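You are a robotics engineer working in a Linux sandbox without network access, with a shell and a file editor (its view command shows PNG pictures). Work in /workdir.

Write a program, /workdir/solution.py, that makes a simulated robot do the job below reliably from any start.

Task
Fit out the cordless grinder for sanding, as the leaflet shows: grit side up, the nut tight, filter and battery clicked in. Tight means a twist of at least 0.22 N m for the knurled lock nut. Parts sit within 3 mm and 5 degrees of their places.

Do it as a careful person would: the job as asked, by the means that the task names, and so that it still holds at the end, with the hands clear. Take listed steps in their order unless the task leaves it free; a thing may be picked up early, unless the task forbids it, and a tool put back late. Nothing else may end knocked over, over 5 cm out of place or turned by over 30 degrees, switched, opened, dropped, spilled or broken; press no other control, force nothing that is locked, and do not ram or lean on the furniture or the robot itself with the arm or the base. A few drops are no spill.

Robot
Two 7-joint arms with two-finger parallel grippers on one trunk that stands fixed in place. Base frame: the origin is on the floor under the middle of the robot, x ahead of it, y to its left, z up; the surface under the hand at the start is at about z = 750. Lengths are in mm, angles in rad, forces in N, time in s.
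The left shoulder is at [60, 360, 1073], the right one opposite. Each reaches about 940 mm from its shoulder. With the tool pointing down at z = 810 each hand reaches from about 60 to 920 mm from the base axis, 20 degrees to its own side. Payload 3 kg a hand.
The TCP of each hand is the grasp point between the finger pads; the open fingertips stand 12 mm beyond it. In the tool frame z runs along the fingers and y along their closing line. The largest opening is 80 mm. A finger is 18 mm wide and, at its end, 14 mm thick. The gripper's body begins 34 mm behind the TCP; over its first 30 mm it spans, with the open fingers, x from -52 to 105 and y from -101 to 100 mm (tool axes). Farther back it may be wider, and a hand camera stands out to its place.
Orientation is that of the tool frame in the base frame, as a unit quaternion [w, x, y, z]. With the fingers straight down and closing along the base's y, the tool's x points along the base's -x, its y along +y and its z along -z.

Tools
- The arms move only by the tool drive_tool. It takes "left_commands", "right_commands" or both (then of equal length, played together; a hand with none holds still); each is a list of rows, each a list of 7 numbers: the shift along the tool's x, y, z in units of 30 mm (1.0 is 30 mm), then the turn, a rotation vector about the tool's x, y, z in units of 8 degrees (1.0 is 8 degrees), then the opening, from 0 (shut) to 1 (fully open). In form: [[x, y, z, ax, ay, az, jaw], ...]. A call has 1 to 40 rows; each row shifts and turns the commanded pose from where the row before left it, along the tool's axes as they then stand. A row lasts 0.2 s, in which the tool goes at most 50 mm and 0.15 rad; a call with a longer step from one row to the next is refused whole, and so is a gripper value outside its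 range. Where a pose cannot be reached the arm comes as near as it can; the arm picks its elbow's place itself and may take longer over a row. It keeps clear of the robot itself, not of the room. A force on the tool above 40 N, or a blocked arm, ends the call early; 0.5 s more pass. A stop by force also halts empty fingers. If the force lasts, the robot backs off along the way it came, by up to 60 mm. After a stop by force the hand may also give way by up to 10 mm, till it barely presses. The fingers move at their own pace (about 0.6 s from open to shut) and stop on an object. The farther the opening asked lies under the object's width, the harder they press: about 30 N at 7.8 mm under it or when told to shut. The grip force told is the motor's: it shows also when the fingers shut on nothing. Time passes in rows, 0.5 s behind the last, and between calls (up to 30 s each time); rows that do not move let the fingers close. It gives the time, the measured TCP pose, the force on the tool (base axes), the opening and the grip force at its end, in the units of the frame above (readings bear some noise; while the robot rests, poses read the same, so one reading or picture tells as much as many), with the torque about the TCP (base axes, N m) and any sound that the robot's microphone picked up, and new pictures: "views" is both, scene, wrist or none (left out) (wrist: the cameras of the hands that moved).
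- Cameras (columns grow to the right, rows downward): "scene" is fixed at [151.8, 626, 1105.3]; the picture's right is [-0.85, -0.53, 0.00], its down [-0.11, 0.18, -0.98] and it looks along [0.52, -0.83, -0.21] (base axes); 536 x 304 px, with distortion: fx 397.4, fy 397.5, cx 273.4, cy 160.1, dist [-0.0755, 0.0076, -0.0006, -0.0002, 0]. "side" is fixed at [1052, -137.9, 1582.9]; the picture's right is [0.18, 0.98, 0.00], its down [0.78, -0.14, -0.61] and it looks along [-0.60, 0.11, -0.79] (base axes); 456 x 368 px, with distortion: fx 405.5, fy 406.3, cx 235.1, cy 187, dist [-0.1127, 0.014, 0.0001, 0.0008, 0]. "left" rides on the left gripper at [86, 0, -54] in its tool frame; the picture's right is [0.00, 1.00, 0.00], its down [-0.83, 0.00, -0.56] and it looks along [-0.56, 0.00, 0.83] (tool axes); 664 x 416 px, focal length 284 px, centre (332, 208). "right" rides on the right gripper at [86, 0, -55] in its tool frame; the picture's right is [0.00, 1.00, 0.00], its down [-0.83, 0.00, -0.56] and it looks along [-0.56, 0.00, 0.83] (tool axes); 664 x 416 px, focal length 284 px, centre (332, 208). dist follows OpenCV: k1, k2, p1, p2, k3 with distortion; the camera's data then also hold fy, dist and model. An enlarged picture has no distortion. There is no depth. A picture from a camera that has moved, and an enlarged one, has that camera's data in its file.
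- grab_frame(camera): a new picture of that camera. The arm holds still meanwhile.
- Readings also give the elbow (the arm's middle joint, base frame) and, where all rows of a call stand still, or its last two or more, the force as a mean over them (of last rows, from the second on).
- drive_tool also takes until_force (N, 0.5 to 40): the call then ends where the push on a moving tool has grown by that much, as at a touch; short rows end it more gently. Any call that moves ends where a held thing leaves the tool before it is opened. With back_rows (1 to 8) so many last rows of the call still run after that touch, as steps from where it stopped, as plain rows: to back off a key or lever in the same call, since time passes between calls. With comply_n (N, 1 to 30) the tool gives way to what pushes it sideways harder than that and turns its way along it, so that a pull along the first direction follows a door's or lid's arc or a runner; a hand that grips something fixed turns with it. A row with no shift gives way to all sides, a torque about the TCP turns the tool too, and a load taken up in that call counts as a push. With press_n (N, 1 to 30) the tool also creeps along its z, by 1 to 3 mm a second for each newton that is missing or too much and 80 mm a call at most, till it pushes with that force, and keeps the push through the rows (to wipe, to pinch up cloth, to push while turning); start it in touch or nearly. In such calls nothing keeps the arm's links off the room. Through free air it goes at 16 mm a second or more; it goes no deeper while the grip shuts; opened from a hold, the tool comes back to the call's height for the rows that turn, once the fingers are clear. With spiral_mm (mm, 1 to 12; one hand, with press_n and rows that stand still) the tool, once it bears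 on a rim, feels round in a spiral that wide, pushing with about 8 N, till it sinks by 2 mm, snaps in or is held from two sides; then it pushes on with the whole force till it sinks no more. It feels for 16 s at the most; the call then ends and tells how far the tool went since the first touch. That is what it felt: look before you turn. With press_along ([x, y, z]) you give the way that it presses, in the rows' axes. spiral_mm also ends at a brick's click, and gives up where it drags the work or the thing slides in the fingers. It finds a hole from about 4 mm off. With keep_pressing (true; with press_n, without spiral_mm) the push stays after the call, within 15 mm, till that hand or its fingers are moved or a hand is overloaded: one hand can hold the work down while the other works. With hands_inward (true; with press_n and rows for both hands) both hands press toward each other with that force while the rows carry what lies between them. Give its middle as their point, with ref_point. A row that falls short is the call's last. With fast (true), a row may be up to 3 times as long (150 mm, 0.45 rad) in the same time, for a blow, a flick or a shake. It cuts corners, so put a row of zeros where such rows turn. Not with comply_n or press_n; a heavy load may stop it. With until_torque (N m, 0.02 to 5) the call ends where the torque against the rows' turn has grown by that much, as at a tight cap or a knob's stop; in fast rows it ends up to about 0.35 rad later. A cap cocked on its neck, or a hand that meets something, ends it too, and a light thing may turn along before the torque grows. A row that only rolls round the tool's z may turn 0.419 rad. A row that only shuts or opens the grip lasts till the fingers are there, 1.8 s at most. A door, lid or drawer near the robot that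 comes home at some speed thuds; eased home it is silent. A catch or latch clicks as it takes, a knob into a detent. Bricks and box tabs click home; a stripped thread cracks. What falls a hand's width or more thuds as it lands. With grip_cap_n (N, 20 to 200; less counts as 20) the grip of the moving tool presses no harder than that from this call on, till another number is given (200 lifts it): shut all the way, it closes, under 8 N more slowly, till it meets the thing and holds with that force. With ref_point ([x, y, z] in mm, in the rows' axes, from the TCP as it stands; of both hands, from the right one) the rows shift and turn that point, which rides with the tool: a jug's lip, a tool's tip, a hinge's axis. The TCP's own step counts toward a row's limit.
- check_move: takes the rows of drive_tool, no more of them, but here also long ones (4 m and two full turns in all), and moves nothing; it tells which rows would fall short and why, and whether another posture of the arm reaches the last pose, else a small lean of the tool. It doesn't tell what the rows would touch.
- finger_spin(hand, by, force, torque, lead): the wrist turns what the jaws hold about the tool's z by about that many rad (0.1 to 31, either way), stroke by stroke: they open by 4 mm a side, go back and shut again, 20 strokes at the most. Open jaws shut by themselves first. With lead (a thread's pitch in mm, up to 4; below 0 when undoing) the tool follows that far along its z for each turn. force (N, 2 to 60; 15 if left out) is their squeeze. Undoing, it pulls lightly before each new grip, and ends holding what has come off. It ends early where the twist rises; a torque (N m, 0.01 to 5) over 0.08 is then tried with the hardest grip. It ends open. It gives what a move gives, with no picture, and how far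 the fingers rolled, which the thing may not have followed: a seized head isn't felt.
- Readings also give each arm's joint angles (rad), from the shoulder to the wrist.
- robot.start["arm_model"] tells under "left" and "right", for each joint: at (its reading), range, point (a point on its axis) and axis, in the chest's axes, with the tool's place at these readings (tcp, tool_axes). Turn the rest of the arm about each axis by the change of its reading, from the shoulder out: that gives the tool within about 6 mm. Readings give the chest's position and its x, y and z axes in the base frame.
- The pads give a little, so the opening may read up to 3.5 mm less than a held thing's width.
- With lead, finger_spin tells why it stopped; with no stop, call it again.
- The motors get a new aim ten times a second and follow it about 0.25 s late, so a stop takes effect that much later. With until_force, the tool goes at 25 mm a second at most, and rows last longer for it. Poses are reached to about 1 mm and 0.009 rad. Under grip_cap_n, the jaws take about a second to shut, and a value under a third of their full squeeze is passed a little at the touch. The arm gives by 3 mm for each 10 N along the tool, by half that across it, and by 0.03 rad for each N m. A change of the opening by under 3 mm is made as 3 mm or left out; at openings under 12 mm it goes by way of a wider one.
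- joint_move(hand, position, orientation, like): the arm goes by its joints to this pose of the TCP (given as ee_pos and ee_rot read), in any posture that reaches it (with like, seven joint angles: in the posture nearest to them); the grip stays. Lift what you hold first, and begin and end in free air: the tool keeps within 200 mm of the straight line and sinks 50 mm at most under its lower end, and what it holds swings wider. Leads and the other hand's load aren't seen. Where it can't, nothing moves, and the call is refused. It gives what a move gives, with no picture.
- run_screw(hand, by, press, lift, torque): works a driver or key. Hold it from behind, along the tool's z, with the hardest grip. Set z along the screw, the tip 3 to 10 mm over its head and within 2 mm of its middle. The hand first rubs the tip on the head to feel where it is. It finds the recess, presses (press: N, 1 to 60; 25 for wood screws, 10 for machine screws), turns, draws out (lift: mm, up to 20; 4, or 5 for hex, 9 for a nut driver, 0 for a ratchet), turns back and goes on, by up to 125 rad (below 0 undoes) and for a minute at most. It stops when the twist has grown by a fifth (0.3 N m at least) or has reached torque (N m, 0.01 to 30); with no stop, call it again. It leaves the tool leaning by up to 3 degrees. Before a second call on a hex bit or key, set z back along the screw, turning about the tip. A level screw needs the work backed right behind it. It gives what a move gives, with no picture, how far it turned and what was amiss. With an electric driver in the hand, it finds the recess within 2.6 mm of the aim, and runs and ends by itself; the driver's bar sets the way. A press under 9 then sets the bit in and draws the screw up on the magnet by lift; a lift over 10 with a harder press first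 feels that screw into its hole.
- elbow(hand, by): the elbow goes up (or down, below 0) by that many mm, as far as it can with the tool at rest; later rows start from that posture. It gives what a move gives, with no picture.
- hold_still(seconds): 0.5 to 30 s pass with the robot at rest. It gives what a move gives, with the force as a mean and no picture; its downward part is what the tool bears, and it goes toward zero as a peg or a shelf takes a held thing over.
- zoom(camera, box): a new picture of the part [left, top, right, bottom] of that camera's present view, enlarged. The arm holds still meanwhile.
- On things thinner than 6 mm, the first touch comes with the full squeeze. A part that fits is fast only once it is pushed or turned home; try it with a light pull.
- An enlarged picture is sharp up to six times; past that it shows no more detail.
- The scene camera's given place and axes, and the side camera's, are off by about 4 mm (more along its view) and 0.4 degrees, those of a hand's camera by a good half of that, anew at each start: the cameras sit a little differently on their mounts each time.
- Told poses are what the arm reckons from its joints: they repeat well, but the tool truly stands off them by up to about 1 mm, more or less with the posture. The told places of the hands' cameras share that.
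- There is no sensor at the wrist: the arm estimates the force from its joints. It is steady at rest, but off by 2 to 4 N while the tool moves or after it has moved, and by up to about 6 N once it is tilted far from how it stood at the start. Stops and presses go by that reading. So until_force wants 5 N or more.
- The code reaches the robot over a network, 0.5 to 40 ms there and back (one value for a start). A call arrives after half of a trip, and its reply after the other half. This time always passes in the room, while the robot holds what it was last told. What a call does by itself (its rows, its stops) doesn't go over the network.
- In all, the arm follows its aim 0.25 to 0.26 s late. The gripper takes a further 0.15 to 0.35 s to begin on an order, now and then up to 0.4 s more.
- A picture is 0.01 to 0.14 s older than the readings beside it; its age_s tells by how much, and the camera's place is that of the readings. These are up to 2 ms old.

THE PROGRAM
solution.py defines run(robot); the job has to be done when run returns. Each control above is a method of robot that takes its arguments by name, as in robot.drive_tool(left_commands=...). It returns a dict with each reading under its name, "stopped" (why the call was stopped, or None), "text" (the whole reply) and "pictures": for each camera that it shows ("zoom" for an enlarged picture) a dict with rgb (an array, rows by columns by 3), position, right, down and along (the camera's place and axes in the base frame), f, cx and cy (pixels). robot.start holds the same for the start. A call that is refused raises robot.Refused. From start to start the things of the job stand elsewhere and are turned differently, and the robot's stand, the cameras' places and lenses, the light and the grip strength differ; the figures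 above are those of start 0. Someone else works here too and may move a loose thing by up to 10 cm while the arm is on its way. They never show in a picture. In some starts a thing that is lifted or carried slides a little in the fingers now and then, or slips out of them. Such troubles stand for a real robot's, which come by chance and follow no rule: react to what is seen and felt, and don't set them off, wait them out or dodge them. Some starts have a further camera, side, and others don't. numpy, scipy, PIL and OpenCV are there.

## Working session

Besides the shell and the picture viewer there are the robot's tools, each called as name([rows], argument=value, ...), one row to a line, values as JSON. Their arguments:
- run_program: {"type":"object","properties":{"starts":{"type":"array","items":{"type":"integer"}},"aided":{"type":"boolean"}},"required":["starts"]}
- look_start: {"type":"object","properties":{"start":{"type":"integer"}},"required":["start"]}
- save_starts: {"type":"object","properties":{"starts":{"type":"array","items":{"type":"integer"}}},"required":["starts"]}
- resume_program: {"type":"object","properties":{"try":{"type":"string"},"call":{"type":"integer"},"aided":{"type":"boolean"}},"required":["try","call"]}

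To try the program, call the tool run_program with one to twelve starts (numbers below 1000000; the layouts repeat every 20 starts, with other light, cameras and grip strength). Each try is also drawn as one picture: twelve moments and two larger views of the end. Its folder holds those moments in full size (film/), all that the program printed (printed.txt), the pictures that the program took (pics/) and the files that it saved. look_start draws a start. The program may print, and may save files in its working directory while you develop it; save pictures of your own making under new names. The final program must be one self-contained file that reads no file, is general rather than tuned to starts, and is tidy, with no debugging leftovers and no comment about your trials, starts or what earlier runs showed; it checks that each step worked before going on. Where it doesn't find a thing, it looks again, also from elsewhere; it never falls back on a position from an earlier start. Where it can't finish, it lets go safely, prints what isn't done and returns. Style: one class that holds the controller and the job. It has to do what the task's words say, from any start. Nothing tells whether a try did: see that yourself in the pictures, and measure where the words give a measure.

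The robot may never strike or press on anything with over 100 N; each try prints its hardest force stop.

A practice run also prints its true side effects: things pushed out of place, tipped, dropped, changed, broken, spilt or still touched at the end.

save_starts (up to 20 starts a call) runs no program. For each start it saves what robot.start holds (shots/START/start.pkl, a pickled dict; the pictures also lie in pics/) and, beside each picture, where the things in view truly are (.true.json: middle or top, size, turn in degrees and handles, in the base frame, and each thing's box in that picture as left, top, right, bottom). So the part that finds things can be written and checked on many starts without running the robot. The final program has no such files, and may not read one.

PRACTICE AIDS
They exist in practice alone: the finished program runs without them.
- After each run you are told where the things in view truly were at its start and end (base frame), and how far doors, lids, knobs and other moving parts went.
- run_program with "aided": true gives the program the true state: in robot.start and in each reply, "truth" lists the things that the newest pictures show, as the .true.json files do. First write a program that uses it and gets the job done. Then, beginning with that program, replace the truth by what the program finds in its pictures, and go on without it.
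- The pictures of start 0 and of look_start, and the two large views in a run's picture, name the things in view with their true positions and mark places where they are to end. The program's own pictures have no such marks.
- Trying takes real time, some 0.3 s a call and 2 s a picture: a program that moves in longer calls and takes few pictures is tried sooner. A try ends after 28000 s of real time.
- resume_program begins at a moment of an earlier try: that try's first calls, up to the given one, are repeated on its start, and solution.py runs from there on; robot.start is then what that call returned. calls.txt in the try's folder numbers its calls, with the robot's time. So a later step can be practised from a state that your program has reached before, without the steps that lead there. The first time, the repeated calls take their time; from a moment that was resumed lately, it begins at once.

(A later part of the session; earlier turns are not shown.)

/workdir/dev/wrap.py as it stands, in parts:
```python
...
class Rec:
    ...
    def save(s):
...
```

run_program(starts=[510,511,512,513,514,515,516,517,518,519])

```text
start 510: the program ran to its end; ended at 832 s after 440 calls; force stops 0; side effects: none; picture: runs/077_start510/film.png
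truly, at the start (base frame, mm): disc guard middle [760.0, 197.0, 785.0], turned -90.0 degrees; brass inner flange middle [507.0, -97.0, 754.0], turned 177.0 degrees; rubber backing pad middle [765.0, 50.0, 803.0], turned -90.0 degrees; red fibre disc middle [765.0, -85.0, 805.0], turned -90.0 degrees; knurled lock nut middle [620.0, -227.0, 774.0], turned -78.0 degrees; orange dust filter middle [760.0, -235.0, 793.0], turned -90.0 degrees; battery pack middle [634.0, 281.0, 788.0], turned 90.0 degrees; cordless grinder middle [654.0, -21.0, 833.0], turned -90.0 degrees; used sanding disc middle [585.0, 455.0, 851.0], turned -90.0 degrees; grinder pad middle [585.0, 455.0, 844.0], turned to 0.0 degrees (shut 0.0, open 360.0); grinder kit board middle [770.0, -35.0, 785.0], turned -90.0 degrees; laminate chip middle [770.0, -350.0, 751.0], turned 50.0 degrees; grinder leaflet middle [916.0, -35.0, 901.0], turned -90.0 degrees; glue spreader middle [625.0, 605.0, 1021.0], turned -65.0 degrees; flat file middle [655.0, 375.0, 752.0], turned 3.0 degrees
truly, at the end (base frame, mm): disc guard middle [655.0, -112.0, 857.0], turned -90.0 degrees; brass inner flange middle [656.0, -130.0, 856.0], turned 177.0 degrees; rubber backing pad middle [655.0, -129.0, 868.0], turned -12.0 degrees; red fibre disc middle [654.0, -130.0, 876.0], turned 11.0 degrees; knurled lock nut middle [655.0, -130.0, 882.0], turned 119.0 degrees; orange dust filter middle [655.0, 20.0, 831.0], turned -90.0 degrees; battery pack middle [655.0, 96.0, 822.0], turned -90.0 degrees; glue spreader middle [625.0, 605.0, 1021.0], turned -65.0 degrees; used sanding disc middle [585.0, 455.0, 851.0], turned -90.0 degrees; grinder pad middle [585.0, 455.0, 844.0], turned to 0.0 degrees (shut 0.0, open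 360.0); cut-off glue bottle middle [625.0, 605.0, 885.0], turned -90.0 degrees
truly, parts that move: grinder pad turns from 0 (shut) to 360 (open) degrees: 0 at the start, 0 to 0 on the way, 0 at the end
Fitting the battery: the battery slipped out of the fingers.
The grinder is fitted out.

start 511: the program ran to its end; ended at 1094 s after 504 calls; force stops 0; side effects: none; picture: runs/077_start511/film.png
truly, at the start (base frame, mm): disc guard middle [710.0, 197.0, 785.0], turned -90.0 degrees; brass inner flange middle [552.0, -294.0, 772.0], turned 109.0 degrees; rubber backing pad middle [715.0, 50.0, 803.0], turned -90.0 degrees; red fibre disc middle [715.0, -85.0, 805.0], turned -90.0 degrees; knurled lock nut middle [610.0, -250.0, 774.0], turned -90.0 degrees; orange dust filter middle [710.0, -235.0, 793.0], turned -90.0 degrees; battery pack middle [692.0, 294.0, 785.0], turned 90.0 degrees; glue spreader middle [575.0, 605.0, 1021.0], turned -65.0 degrees; used sanding disc middle [535.0, 455.0, 851.0], turned -90.0 degrees; grinder pad middle [535.0, 455.0, 844.0], turned to 0.0 degrees (shut 0.0, open 360.0); cordless grinder middle [604.0, -21.0, 833.0], turned -90.0 degrees; cut-off glue bottle middle [575.0, 605.0, 885.0], turned -90.0 degrees; angle grinder middle [656.0, 455.0, 786.0], turned -180.0 degrees; grinder switch middle [633.0, 489.0, 780.0], slid to 0.0 (shut 0.0, open 11.0); flat file middle [605.0, 375.0, 752.0], turned 3.0 degrees; laminate chip middle [720.0, -350.0, 751.0], turned 50.0 degrees
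truly, at the end (base frame, mm): disc guard middle [604.0, -111.0, 857.0], turned -90.0 degrees; brass inner flange middle [605.0, -129.0, 856.0], turned 110.0 degrees; rubber backing pad middle [605.0, -130.0, 868.0], turned 1.0 degrees; red fibre disc middle [603.0, -130.0, 876.0], turned 5.0 degrees; knurled lock nut middle [604.0, -129.0, 882.0], turned -98.0 degrees; orange dust filter middle [605.0, 21.0, 831.0], turned -90.0 degrees; battery pack middle [605.0, 96.0, 822.0], turned -90.0 degrees; glue spreader middle [575.0, 605.0, 1021.0], turned -65.0 degrees; used sanding disc middle [535.0, 455.0, 851.0], turned -90.0 degrees; grinder pad middle [535.0, 455.0, 844.0], turned to 0.0 degrees (shut 0.0, open 360.0); cut-off glue bottle middle [575.0, 605.0, 885.0], turned -90.0 degrees; angle grinder middle [656.0, 455.0, 786.0], turned -180.0 degrees
truly, parts that move: grinder pad turns from 0 (shut) to 360 (open) degrees: 0 at the start, 0 to 0 on the way, 0 at the end; grinder switch slides from 0 (shut) to 11 (open) mm: 0 at the start, 0 to 0 on the way, 0 at the end
Fitting the lock nut: the lock nut slipped out of the fingers.
Fitting the battery: the battery slipped out of the fingers.
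Fitting the battery: the battery slipped out of the fingers.
Fitting the battery: the battery slipped out of the fingers.
Fitting the battery: the battery is no longer where it was.
The grinder is fitted out.

start 512: the program ran to its end; ended at 723 s after 370 calls; force stops 0; side effects: none; picture: runs/077_start512/film.png
truly, at the start (base frame, mm): disc guard middle [580.0, 239.0, 774.0], turned 93.0 degrees; brass inner flange middle [491.0, -279.0, 772.0], turned -45.0 degrees; rubber backing pad middle [715.0, 0.0, 803.0], turned -90.0 degrees; red fibre disc middle [715.0, -135.0, 805.0], turned -90.0 degrees; knurled lock nut middle [640.0, -252.0, 774.0], turned -164.0 degrees; orange dust filter middle [710.0, -285.0, 793.0], turned -90.0 degrees; battery pack middle [565.0, 147.0, 806.0], turned -90.0 degrees; cordless grinder middle [604.0, -71.0, 833.0], turned -90.0 degrees; glue spreader middle [575.0, 555.0, 1021.0], turned -65.0 degrees; used sanding disc middle [535.0, 405.0, 851.0], turned -90.0 degrees; grinder pad middle [535.0, 405.0, 844.0], turned to 0.0 degrees (shut 0.0, open 360.0); grinder kit board middle [720.0, -85.0, 785.0], turned -90.0 degrees; grinder leaflet middle [866.0, -85.0, 901.0], turned -90.0 degrees; cut-off glue bottle middle [575.0, 555.0, 885.0], turned -90.0 degrees; laminate chip middle [720.0, -400.0, 751.0], turned 50.0 degrees; angle grinder middle [656.0, 405.0, 786.0], turned 180.0 degrees
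truly, at the end (base frame, mm): disc guard middle [605.0, -162.0, 857.0], turned -91.0 degrees; brass inner flange middle [605.0, -180.0, 856.0], turned -55.0 degrees; rubber backing pad middle [605.0, -180.0, 868.0], turned 1.0 degrees; red fibre disc middle [604.0, -180.0, 876.0], turned 8.0 degrees; knurled lock nut middle [605.0, -180.0, 882.0], turned 76.0 degrees; orange dust filter middle [605.0, -30.0, 831.0], turned -90.0 degrees; battery pack middle [605.0, 45.0, 822.0], turned -91.0 degrees; used sanding disc middle [535.0, 405.0, 851.0], turned -90.0 degrees; grinder pad middle [535.0, 405.0, 844.0], turned to 0.0 degrees (shut 0.0, open 360.0); cut-off glue bottle middle [575.0, 555.0, 885.0], turned -90.0 degrees; angle grinder middle [656.0, 405.0, 786.0], turned 180.0 degrees; laminate chip middle [390.0, -365.0, 751.0], turned -30.0 degrees
truly, parts that move: grinder pad turns from 0 (shut) to 360 (open) degrees: 0 at the start, 0 to 0 on the way, 0 at the end
The grinder is fitted out.

start 513: the program ran to its end; ended at 684 s after 350 calls; force stops 0; side effects: none; picture: runs/077_start513/film.png
truly, at the start (base frame, mm): disc guard middle [710.0, 247.0, 785.0], turned -90.0 degrees; brass inner flange middle [438.0, -175.0, 754.0], turned 7.0 degrees; rubber backing pad middle [715.0, 100.0, 803.0], turned -90.0 degrees; red fibre disc middle [715.0, -35.0, 805.0], turned -90.0 degrees; knurled lock nut middle [620.0, -162.0, 774.0], turned -69.0 degrees; orange dust filter middle [710.0, -185.0, 792.0], turned -90.0 degrees; battery pack middle [565.0, 247.0, 806.0], turned -90.0 degrees; used sanding disc middle [535.0, 505.0, 851.0], turned -90.0 degrees; grinder pad middle [535.0, 505.0, 844.0], turned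 to 0.0 degrees (shut 0.0, open 360.0); flat file middle [605.0, 425.0, 752.0], turned 3.0 degrees; angle grinder middle [656.0, 505.0, 786.0], turned 180.0 degrees; glue spreader middle [575.0, 655.0, 1021.0], turned -65.0 degrees; cordless grinder middle [604.0, 29.0, 833.0], turned -90.0 degrees; cut-off glue bottle middle [575.0, 655.0, 885.0], turned -90.0 degrees; laminate chip middle [475.0, 585.0, 751.0], turned -65.0 degrees; grinder kit board middle [720.0, 15.0, 785.0], turned -90.0 degrees
truly, at the end (base frame, mm): disc guard middle [605.0, -61.0, 857.0], turned -90.0 degrees; brass inner flange middle [605.0, -79.0, 856.0], turned 6.0 degrees; rubber backing pad middle [605.0, -80.0, 868.0], turned 1.0 degrees; red fibre disc middle [603.0, -80.0, 876.0], turned 37.0 degrees; knurled lock nut middle [604.0, -79.0, 882.0], turned -77.0 degrees; orange dust filter middle [605.0, 71.0, 831.0], turned -90.0 degrees; battery pack middle [605.0, 146.0, 822.0], turned -90.0 degrees; glue spreader middle [575.0, 655.0, 1021.0], turned -65.0 degrees; used sanding disc middle [535.0, 505.0, 851.0], turned -90.0 degrees; grinder pad middle [535.0, 505.0, 844.0], turned to 0.0 degrees (shut 0.0, open 360.0); cut-off glue bottle middle [575.0, 655.0, 885.0], turned -90.0 degrees
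truly, parts that move: grinder pad turns from 0 (shut) to 360 (open) degrees: 0 at the start, 0 to 0 on the way, 0 at the end
The grinder is fitted out.

start 514: the program ran to its end; ended at 718 s after 367 calls; force stops 0; side effects: none; picture: runs/077_start514/film.png
truly, at the start (base frame, mm): disc guard middle [672.0, 233.0, 785.0], turned 148.0 degrees; brass inner flange middle [489.0, -238.0, 772.0], turned 59.0 degrees; rubber backing pad middle [715.0, 50.0, 803.0], turned -90.0 degrees; red fibre disc middle [715.0, -85.0, 805.0], turned -90.0 degrees; knurled lock nut middle [633.0, -200.0, 774.0], turned 155.0 degrees; orange dust filter middle [710.0, -235.0, 792.0], turned -90.0 degrees; battery pack middle [565.0, 197.0, 806.0], turned -90.0 degrees; used sanding disc middle [535.0, 455.0, 851.0], turned -90.0 degrees; grinder pad middle [535.0, 455.0, 844.0], turned to 0.0 degrees (shut 0.0, open 360.0); glue spreader middle [575.0, 605.0, 1021.0], turned -65.0 degrees; cordless grinder middle [604.0, -21.0, 833.0], turned -90.0 degrees; flat file middle [605.0, 375.0, 752.0], turned 3.0 degrees; angle grinder middle [656.0, 455.0, 786.0], turned 180.0 degrees; grinder leaflet middle [866.0, -35.0, 901.0], turned -90.0 degrees; laminate chip middle [720.0, -350.0, 751.0], turned 50.0 degrees; cut-off glue bottle middle [575.0, 605.0, 885.0], turned -90.0 degrees
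truly, at the end (base frame, mm): disc guard middle [605.0, -112.0, 857.0], turned -90.0 degrees; brass inner flange middle [606.0, -130.0, 856.0], turned 59.0 degrees; rubber backing pad middle [605.0, -130.0, 868.0], turned 1.0 degrees; red fibre disc middle [604.0, -130.0, 876.0], turned 12.0 degrees; knurled lock nut middle [605.0, -130.0, 882.0], turned 23.0 degrees; orange dust filter middle [605.0, 20.0, 831.0], turned -90.0 degrees; battery pack middle [605.0, 95.0, 822.0], turned -90.0 degrees; glue spreader middle [575.0, 605.0, 1021.0], turned -65.0 degrees; used sanding disc middle [535.0, 455.0, 851.0], turned -90.0 degrees; grinder pad middle [535.0, 455.0, 844.0], turned to 0.0 degrees (shut 0.0, open 360.0); cut-off glue bottle middle [575.0, 605.0, 885.0], turned -90.0 degrees; angle grinder middle [656.0, 455.0, 786.0], turned 180.0 degrees
truly, parts that move: grinder pad turns from 0 (shut) to 360 (open) degrees: 0 at the start, 0 to 0 on the way, 0 at the end
The grinder is fitted out.

start 515: the program ran to its end; ended at 770 s after 403 calls; force stops 0; side effects: none; picture: runs/077_start515/film.png
truly, at the start (base frame, mm): disc guard middle [662.0, 293.0, 774.0], turned -92.0 degrees; brass inner flange middle [493.0, -62.0, 754.0], turned -47.0 degrees; rubber backing pad middle [765.0, 50.0, 803.0], turned -90.0 degrees; red fibre disc middle [765.0, -85.0, 805.0], turned -90.0 degrees; knurled lock nut middle [660.0, -250.0, 774.0], turned -90.0 degrees; orange dust filter middle [760.0, -235.0, 793.0], turned -90.0 degrees; battery pack middle [654.0, 188.0, 792.0], turned -159.0 degrees; used sanding disc middle [585.0, 455.0, 851.0], turned -90.0 degrees; glue spreader middle [625.0, 605.0, 1021.0],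 turned -65.0 degrees; grinder pad middle [585.0, 455.0, 844.0], turned to 0.0 degrees (shut 0.0, open 360.0); angle grinder middle [706.0, 455.0, 786.0], turned -180.0 degrees; flat file middle [655.0, 375.0, 752.0], turned 3.0 degrees; cut-off glue bottle middle [625.0, 605.0, 885.0], turned -90.0 degrees; cordless grinder middle [654.0, -21.0, 833.0], turned -90.0 degrees; laminate chip middle [770.0, -350.0, 751.0], turned 50.0 degrees; laminate chip middle [440.0, -315.0, 751.0], turned -30.0 degrees
truly, at the end (base frame, mm): disc guard middle [655.0, -111.0, 857.0], turned -92.0 degrees; brass inner flange middle [656.0, -129.0, 856.0], turned -54.0 degrees; rubber backing pad middle [654.0, -130.0, 868.0], turned 8.0 degrees; red fibre disc middle [655.0, -130.0, 876.0], turned 8.0 degrees; knurled lock nut middle [655.0, -130.0, 882.0], turned 84.0 degrees; orange dust filter middle [655.0, 20.0, 831.0], turned -90.0 degrees; battery pack middle [655.0, 96.0, 822.0], turned -90.0 degrees; glue spreader middle [625.0, 605.0, 1021.0], turned -65.0 degrees; used sanding disc middle [585.0, 455.0, 851.0], turned -90.0 degrees; grinder pad middle [585.0, 455.0, 844.0], turned to 0.0 degrees (shut 0.0, open 360.0); cut-off glue bottle middle [625.0, 605.0, 885.0], turned -90.0 degrees
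truly, parts that move: grinder pad turns from 0 (shut) to 360 (open) degrees: 0 at the start, 0 to 0 on the way, 0 at the end; spindle lock button slides from 0 (shut) to 4 (open) mm: -0 at the start, -0 to -0 on the way, -0 at the end
The grinder is fitted out.

start 516: the program ran to its end; ended at 731 s after 383 calls; force stops 0; side effects: none; picture: runs/077_start516/film.png
truly, at the start (base frame, mm): disc guard middle [723.0, 222.0, 785.0], turned -156.0 degrees; brass inner flange middle [568.0, -171.0, 772.0], turned -61.0 degrees; rubber backing pad middle [765.0, 50.0, 803.0], turned -90.0 degrees; red fibre disc middle [765.0, -85.0, 805.0], turned -90.0 degrees; knurled lock nut middle [641.0, -216.0, 774.0], turned 94.0 degrees; orange dust filter middle [760.0, -235.0, 792.0], turned -90.0 degrees; battery pack middle [615.0, 197.0, 806.0], turned -90.0 degrees; glue spreader middle [625.0, 605.0, 1021.0], turned -65.0 degrees; used sanding disc middle [585.0, 455.0, 851.0], turned -90.0 degrees; grinder pad middle [585.0, 455.0, 844.0], turned to 0.0 degrees (shut 0.0, open 360.0); cordless grinder middle [654.0, -21.0, 833.0], turned -90.0 degrees; cut-off glue bottle middle [625.0, 605.0, 885.0], turned -90.0 degrees; angle grinder middle [706.0, 455.0, 786.0], turned -180.0 degrees; flat file middle [655.0, 375.0, 752.0], turned 3.0 degrees; grinder switch middle [683.0, 489.0, 780.0], slid to 0.0 (shut 0.0, open 11.0); laminate chip middle [440.0, -315.0, 751.0], turned -30.0 degrees
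truly, at the end (base frame, mm): disc guard middle [655.0, -112.0, 857.0], turned -89.0 degrees; brass inner flange middle [656.0, -130.0, 856.0], turned -60.0 degrees; rubber backing pad middle [656.0, -130.0, 868.0], turned 0.0 degrees; red fibre disc middle [655.0, -130.0, 876.0], turned 8.0 degrees; knurled lock nut middle [655.0, -130.0, 882.0], turned 95.0 degrees; orange dust filter middle [655.0, 20.0, 831.0], turned -90.0 degrees; battery pack middle [655.0, 95.0, 822.0], turned -90.0 degrees; glue spreader middle [625.0, 605.0, 1021.0], turned -65.0 degrees; used sanding disc middle [585.0, 455.0, 851.0], turned -90.0 degrees; grinder pad middle [585.0, 455.0, 844.0], turned to 0.0 degrees (shut 0.0, open 360.0); cut-off glue bottle middle [625.0, 605.0, 885.0], turned -90.0 degrees; laminate chip middle [525.0, 535.0, 751.0], turned -65.0 degrees
truly, parts that move: grinder pad turns from 0 (shut) to 360 (open) degrees: 0 at the start, 0 to 0 on the way, 0 at the end; grinder switch slides from 0 (shut) to 11 (open) mm: 0 at the start, 0 to 0 on the way, 0 at the end
Fitting the lock nut: the lock nut is no longer where it was.
The grinder is fitted out.

start 517: the program ran to its end; ended at 827 s after 458 calls; force stops 0; side effects: none; picture: runs/077_start517/film.png
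truly, at the start (base frame, mm): disc guard middle [710.0, 147.0, 785.0], turned -90.0 degrees; brass inner flange middle [437.0, -192.0, 754.0], turned 162.0 degrees; rubber backing pad middle [715.0, 0.0, 803.0], turned -90.0 degrees; red fibre disc middle [715.0, -135.0, 805.0], turned -90.0 degrees; knurled lock nut middle [628.0, -280.0, 774.0], turned 170.0 degrees; orange dust filter middle [710.0, -285.0, 793.0], turned -90.0 degrees; battery pack middle [618.0, 250.0, 782.0], turned 82.0 degrees; used sanding disc middle [535.0, 405.0, 851.0], turned -90.0 degrees; grinder pad middle [535.0, 405.0, 844.0], turned to 0.0 degrees (shut 0.0, open 360.0); cordless grinder middle [604.0, -71.0, 833.0], turned -90.0 degrees; glue spreader middle [575.0, 555.0, 1021.0], turned -65.0 degrees; flat file middle [605.0, 325.0, 752.0], turned 3.0 degrees; laminate chip middle [720.0, -400.0, 751.0], turned 50.0 degrees; angle grinder middle [656.0, 405.0, 786.0], turned -180.0 degrees; grinder leaflet middle [866.0, -85.0, 901.0], turned -90.0 degrees; grinder kit board middle [720.0, -85.0, 785.0], turned -90.0 degrees
truly, at the end (base frame, mm): disc guard middle [606.0, -163.0, 857.0], turned -90.0 degrees; rubber backing pad middle [606.0, -180.0, 868.0], turned -1.0 degrees; red fibre disc middle [605.0, -182.0, 876.0], turned 8.0 degrees; knurled lock nut middle [606.0, -181.0, 882.0], turned 158.0 degrees; orange dust filter middle [606.0, -31.0, 831.0], turned -90.0 degrees; battery pack middle [606.0, 44.0, 822.0], turned -90.0 degrees; glue spreader middle [575.0, 555.0, 1021.0], turned -65.0 degrees; used sanding disc middle [535.0, 405.0, 851.0], turned -90.0 degrees; cut-off glue bottle middle [575.0, 555.0, 885.0], turned -90.0 degrees; laminate chip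 middle [475.0, 485.0, 751.0], turned -65.0 degrees; angle grinder middle [656.0, 405.0, 786.0], turned -180.0 degrees; laminate chip middle [390.0, -365.0, 751.0], turned -30.0 degrees; laminate chip middle [490.0, 575.0, 751.0], turned 30.0 degrees
truly, parts that move: grinder pad turns from 0 (shut) to 360 (open) degrees: 0 at the start, 0 to 0 on the way, 0 at the end; spindle lock button slides from 0 (shut) to 4 (open) mm: -0 at the start, -0 to -0 on the way, -0 at the end
Fitting the lock nut: the lock nut slipped out of the fingers.
Fitting the lock nut: the lock nut is no longer where it was.
The grinder is fitted out.

start 518: the program ran to its end; ended at 794 s after 428 calls; force stops 0; side effects: none; picture: runs/077_start518/film.png
truly, at the start (base frame, mm): disc guard middle [760.0, 347.0, 785.0], turned -90.0 degrees; brass inner flange middle [510.0, 68.0, 754.0], turned -55.0 degrees; rubber backing pad middle [765.0, 200.0, 803.0], turned -90.0 degrees; red fibre disc middle [765.0, 65.0, 805.0], turned -90.0 degrees; knurled lock nut middle [632.0, -64.0, 774.0], turned -170.0 degrees; orange dust filter middle [760.0, -85.0, 793.0], turned -90.0 degrees; battery pack middle [658.0, 362.0, 792.0], turned 166.0 degrees; used sanding disc middle [585.0, 605.0, 851.0], turned -90.0 degrees; grinder pad middle [585.0, 605.0, 844.0], turned to 0.0 degrees (shut 0.0, open 360.0); glue spreader middle [625.0, 755.0, 1021.0], turned -65.0 degrees; flat file middle [655.0, 525.0, 752.0], turned 3.0 degrees; angle grinder middle [706.0, 605.0, 786.0], turned -180.0 degrees; cut-off glue bottle middle [625.0, 755.0, 885.0], turned -90.0 degrees; laminate chip middle [525.0, 685.0, 751.0], turned -65.0 degrees; cordless grinder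 middle [654.0, 129.0, 833.0], turned -90.0 degrees; laminate chip middle [440.0, -165.0, 751.0], turned -30.0 degrees
truly, at the end (base frame, mm): disc guard middle [654.0, 39.0, 857.0], turned -90.0 degrees; brass inner flange middle [655.0, 21.0, 856.0], turned -67.0 degrees; rubber backing pad middle [655.0, 20.0, 868.0], turned 19.0 degrees; red fibre disc middle [653.0, 21.0, 876.0], turned 32.0 degrees; knurled lock nut middle [654.0, 20.0, 882.0], turned 158.0 degrees; orange dust filter middle [655.0, 170.0, 831.0], turned -90.0 degrees; battery pack middle [655.0, 246.0, 822.0], turned -90.0 degrees; used sanding disc middle [585.0, 605.0, 851.0], turned -90.0 degrees; grinder pad middle [585.0, 605.0, 844.0], turned to 0.0 degrees (shut 0.0, open 360.0); glue spreader middle [625.0, 755.0, 1021.0], turned -65.0 degrees
truly, parts that move: grinder pad turns from 0 (shut) to 360 (open) degrees: 0 at the start, 0 to 0 on the way, 0 at the end
Fitting the filter: the filter is no longer where it was.
The grinder is fitted out.

start 519: the program ran to its end; ended at 747 s after 382 calls; force stops 0; side effects: none; picture: runs/077_start519/film.png
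truly, at the start (base frame, mm): disc guard middle [710.0, 247.0, 785.0], turned -90.0 degrees; brass inner flange middle [504.0, -223.0, 772.0], turned -132.0 degrees; rubber backing pad middle [715.0, 100.0, 803.0], turned -90.0 degrees; red fibre disc middle [715.0, -35.0, 805.0], turned -90.0 degrees; knurled lock nut middle [585.0, -166.0, 774.0], turned 29.0 degrees; orange dust filter middle [710.0, -185.0, 792.0], turned -90.0 degrees; battery pack middle [581.0, 284.0, 792.0], turned 10.0 degrees; cordless grinder middle [604.0, 29.0, 833.0], turned -90.0 degrees; used sanding disc middle [535.0, 505.0, 851.0], turned -90.0 degrees; grinder pad middle [535.0, 505.0, 844.0], turned to 0.0 degrees (shut 0.0, open 360.0); glue spreader middle [575.0, 655.0, 1021.0], turned -65.0 degrees; grinder kit board middle [720.0, 15.0, 785.0], turned -90.0 degrees; grinder leaflet middle [866.0, 15.0, 901.0], turned -90.0 degrees; flat file middle [605.0, 425.0, 752.0], turned 3.0 degrees; angle grinder middle [656.0, 505.0, 786.0], turned 180.0 degrees; laminate chip middle [720.0, -300.0, 751.0], turned 50.0 degrees
truly, at the end (base frame, mm): disc guard middle [605.0, -62.0, 857.0], turned -90.0 degrees; brass inner flange middle [606.0, -80.0, 856.0], turned -142.0 degrees; rubber backing pad middle [605.0, -79.0, 868.0], turned 2.0 degrees; red fibre disc middle [604.0, -80.0, 876.0], turned 43.0 degrees; knurled lock nut middle [605.0, -80.0, 882.0], turned 5.0 degrees; orange dust filter middle [605.0, 70.0, 831.0], turned -90.0 degrees; battery pack middle [605.0, 145.0, 822.0], turned -90.0 degrees; glue spreader middle [575.0, 655.0, 1021.0], turned -65.0 degrees; used sanding disc middle [535.0, 505.0, 851.0], turned -90.0 degrees; grinder pad middle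 [535.0, 505.0, 844.0], turned to 0.0 degrees (shut 0.0, open 360.0); cut-off glue bottle middle [575.0, 655.0, 885.0], turned -90.0 degrees
truly, parts that move: grinder pad turns from 0 (shut) to 360 (open) degrees: 0 at the start, 0 to 0 on the way, 0 at the end
Fitting the lock nut: the lock nut slipped out of the fingers.
Fitting the battery: the battery is no longer where it was.
The grinder is fitted out.
```

View /workdir/runs/077_start517/film.png

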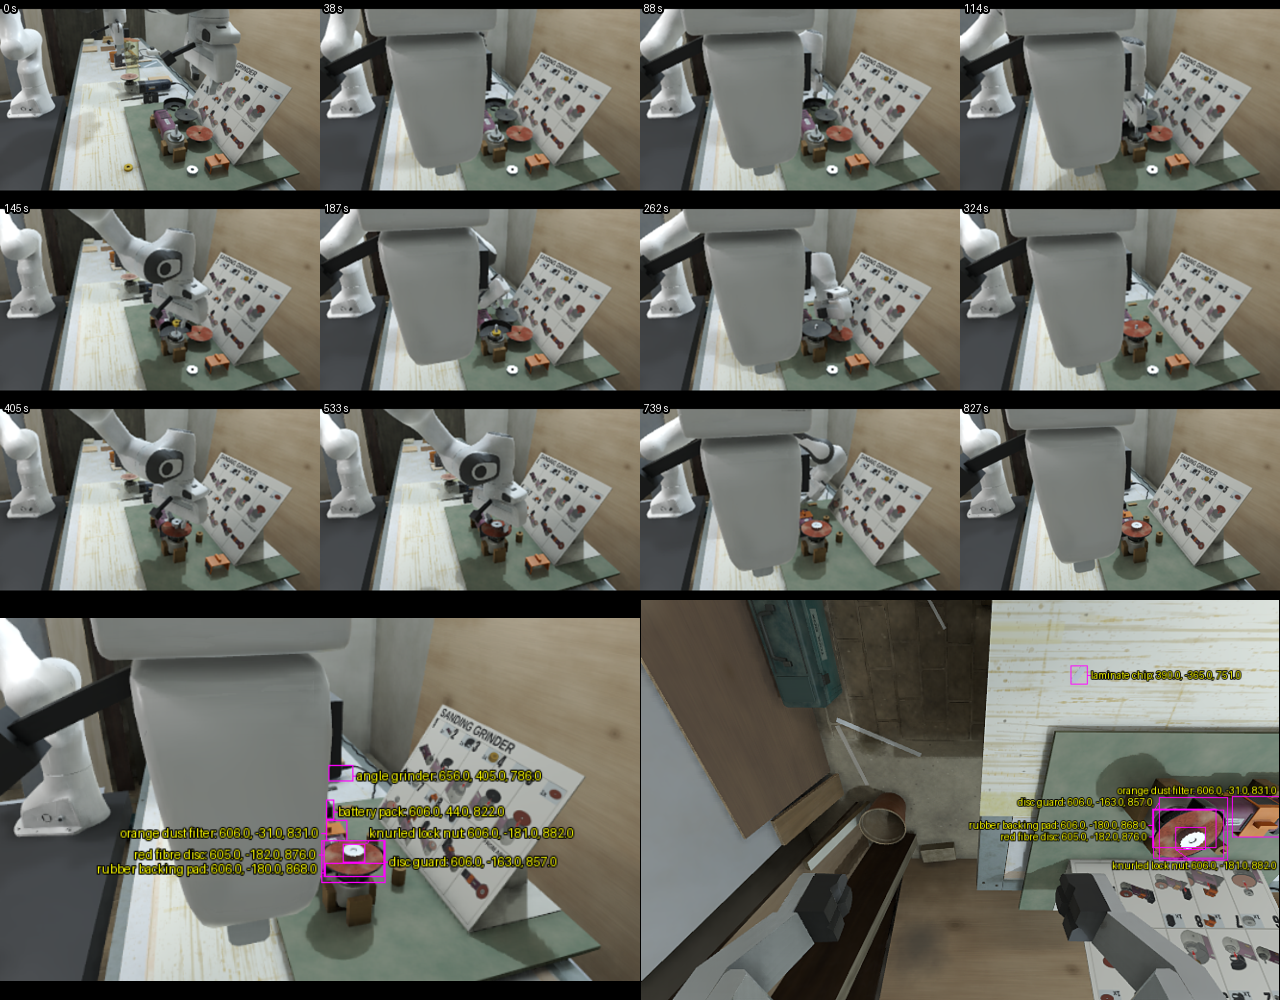

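```bash
cd /workdir && ls runs/077_start517 runs/077_start517/film && ls runs/077_start517/pics | grep png | tr '\n' ' ' && for s in 510 511 512 513 514 515 516 517 518 519; do echo == $s; cat runs/077_start$s/printed.txt; done; sed -n 1,5p runs/077_start517/calls.txt
```

```text
runs/077_start517:
calls.txt
film
film.png
pics
printed.txt
solution.py

runs/077_start517/film:
00_0s.png
01_38s.png
02_88s.png
03_114s.png
04_145s.png
05_187s.png
06_262s.png
07_324s.png
08_405s.png
09_533s.png
10_739s.png
11_827s.png
000_left.png 000_right.png 000_scene.png 000_side.png 002_left.png 003_left.png 005_right.png 006_right.png 012_left.png 013_zoom.png 014_zoom.png 016_zoom.png 018_zoom.png 020_zoom.png 021_zoom.png 023_zoom.png 025_zoom.png 031_right.png 032_zoom.png 033_zoom.png 035_zoom.png 036_zoom.png 043_left.png 044_zoom.png 050_zoom.png 056_zoom.png 057_left.png 059_zoom.png 060_left.png 064_zoom.png 069_zoom.png 075_right.png 076_zoom.png 080_right.png 081_zoom.png 087_zoom.png 092_zoom.png 093_right.png 095_zoom.png 096_right.png 099_zoom.png 100_right.png 102_zoom.png 103_right.png 107_zoom.png 110_zoom.png 116_left.png 117_zoom.png 121_left.png 122_zoom.png 135_zoom.png 145_right.png 146_zoom.png 149_zoom.png 150_zoom.png 151_zoom.png 155_zoom.png 156_zoom.png 167_zoom.png 168_zoom.png 170_zoom.png 171_zoom.png 175_zoom.png 183_left.png 184_zoom.png 187_left.png 188_zoom.png 206_zoom.png 214_right.png 215_zoom.png 220_zoom.png 221_zoom.png 222_zoom.png 228_zoom.png 229_zoom.png 234_zoom.png 235_zoom.png 237_zoom.png 238_zoom.png 241_zoom.png 250_right.png 251_zoom.png 256_zoom.png 263_right.png 264_zoom.png 265_zoom.png 269_right.png 270_zoom.png 276_right.png 277_zoom.png 278_zoom.png 283_right.png 284_zoom.png 288_right.png 289_zoom.png 294_zoom.png 298_zoom.png 299_right.png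 301_zoom.png 302_right.png 305_zoom.png 308_zoom.png 309_right.png 311_zoom.png 312_right.png 314_zoom.png 315_right.png 319_zoom.png 342_zoom.png 346_right.png 347_zoom.png 350_right.png 351_zoom.png 356_left.png 363_right.png 381_right.png 382_zoom.png 386_right.png 387_zoom.png 392_zoom.png 397_zoom.png 398_right.png 400_zoom.png 401_right.png 404_zoom.png 409_zoom.png 413_right.png 414_zoom.png 421_left.png 422_zoom.png 427_zoom.png 430_zoom.png 432_zoom.png 433_left.png 435_zoom.png 436_left.png 446_right.png 447_zoom.png 452_zoom.png 456_zoom.png 458_zoom.png 459_right.png 461_zoom.png 462_right.png 468_right.png 469_zoom.png 475_zoom.png 478_zoom.png 479_right.png 481_zoom.png 482_right.png 484_zoom.png 485_right.png 487_zoom.png 488_right.png 492_zoom.png 498_zoom.png 503_right.png 504_zoom.png == 510
Fitting the battery: the battery slipped out of the fingers.
The grinder is fitted out.
== 511
Fitting the lock nut: the lock nut slipped out of the fingers.
Fitting the battery: the battery slipped out of the fingers.
Fitting the battery: the battery slipped out of the fingers.
Fitting the battery: the battery slipped out of the fingers.
Fitting the battery: the battery is no longer where it was.
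The grinder is fitted out.
== 512
The grinder is fitted out.
== 513
The grinder is fitted out.
== 514
The grinder is fitted out.
== 515
The grinder is fitted out.
== 516
Fitting the lock nut: the lock nut is no longer where it was.
The grinder is fitted out.
== 517
Fitting the lock nut: the lock nut slipped out of the fingers.
Fitting the lock nut: the lock nut is no longer where it was.
The grinder is fitted out.
== 518
Fitting the filter: the filter is no longer where it was.
The grinder is fitted out.
== 519
Fitting the lock nut: the lock nut slipped out of the fingers.
Fitting the battery: the battery is no longer where it was.
The grinder is fitted out.
1 1.2 s drive_tool
2 1.2 s grab_frame
3 1.4 s grab_frame
4 2.8 s drive_tool
5 2.8 s grab_frame
```

```bash
cd /workdir && python3 - <<'E'
from PIL import Image, ImageDraw
import glob,os
W,H=320,260
im=Image.new('RGB',(W*4,H*3))
items=[]
for s in range(510,520):
    z=sorted(glob.glob(f'runs/077_start{s}/pics/*_zoom.png'))
    items.append((str(s),z[-1]))
items+= [('517 flange','runs/077_start517/pics/110_zoom.png'),('517 flange b','runs/077_start517/pics/107_zoom.png')]
for i,(n,p) in enumerate(items):
    a=Image.open(p).convert('RGB'); a.thumbnail((W,H))
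    ImageDraw.Draw(a).text((4,4),n,fill=(255,255,0))
    im.paste(a,((i%4)*W,(i//4)*H))
im.save('dev/ends077.png')
E
cmp solution.py runs/077_start517/solution.py && cmp solution.py dev/solution_074.py && echo same
```

```text
same
```

View /workdir/dev/ends077.png

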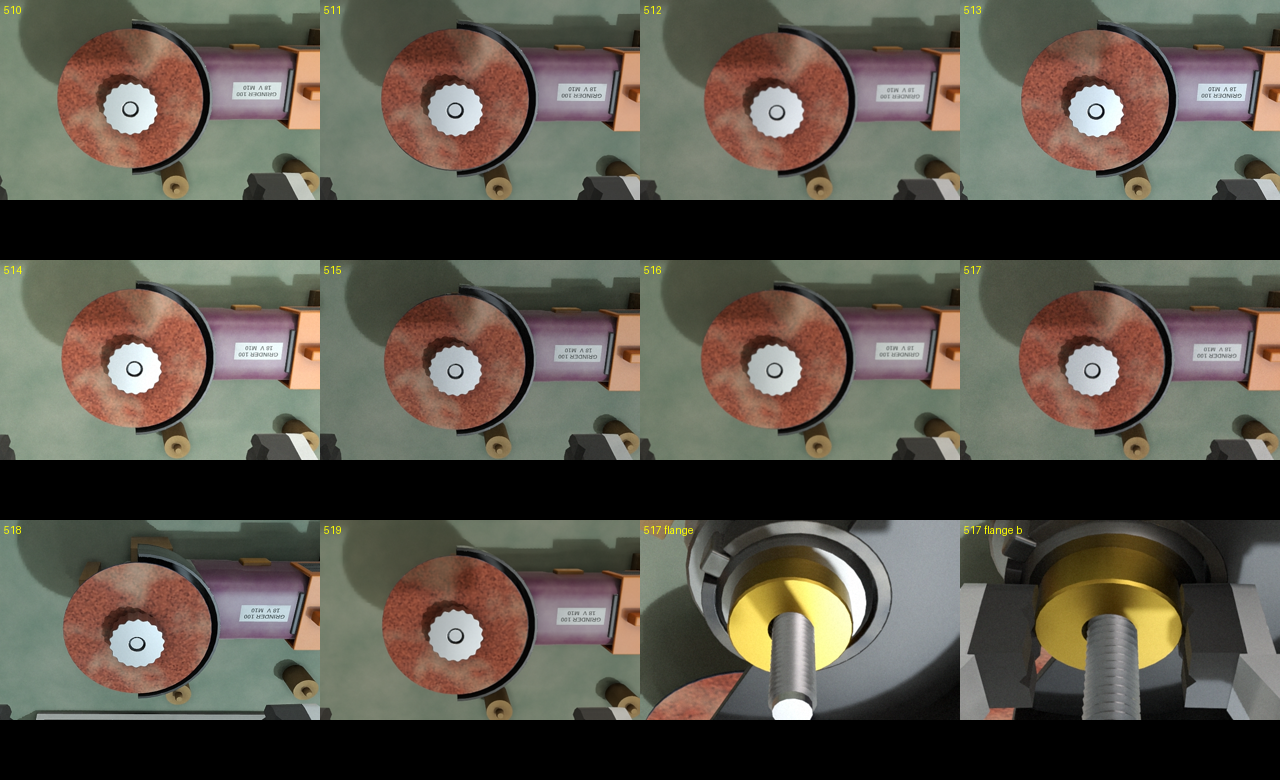

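```bash
cd /workdir && for d in runs/074_start50* runs/077_start51*; do cmp -s solution.py $d/solution.py || echo DIFF $d; done; cat runs/074_start50*/printed.txt runs/077_start51*/printed.txt | sort | uniq -c; echo tries with slips: $(grep -l slipped runs/074_start50*/printed.txt runs/077_start51*/printed.txt | wc -l); grep -n "TIGHT" solution.py; wc -l solution.py
```

```text
      2 Fitting the battery: the battery is no longer where it was.
      4 Fitting the battery: the battery slipped out of the fingers.
      1 Fitting the filter: the filter is no longer where it was.
      2 Fitting the flange: the flange slipped out of the fingers.
      1 Fitting the lock nut: the filter is no longer where it was.
      2 Fitting the lock nut: the lock nut is no longer where it was.
      3 Fitting the lock nut: the lock nut slipped out of the fingers.
     20 The grinder is fitted out.
tries with slips: 5
776:PITCH, TIGHT = 1.5, 0.35   # the spindle's thread, and the torque for the nut in N m
1758:        stopped = self.call("finger_spin", hand=self.hand, by=by, force=20, torque=TIGHT, lead=PITCH)["stopped"]
1907 solution.py
```

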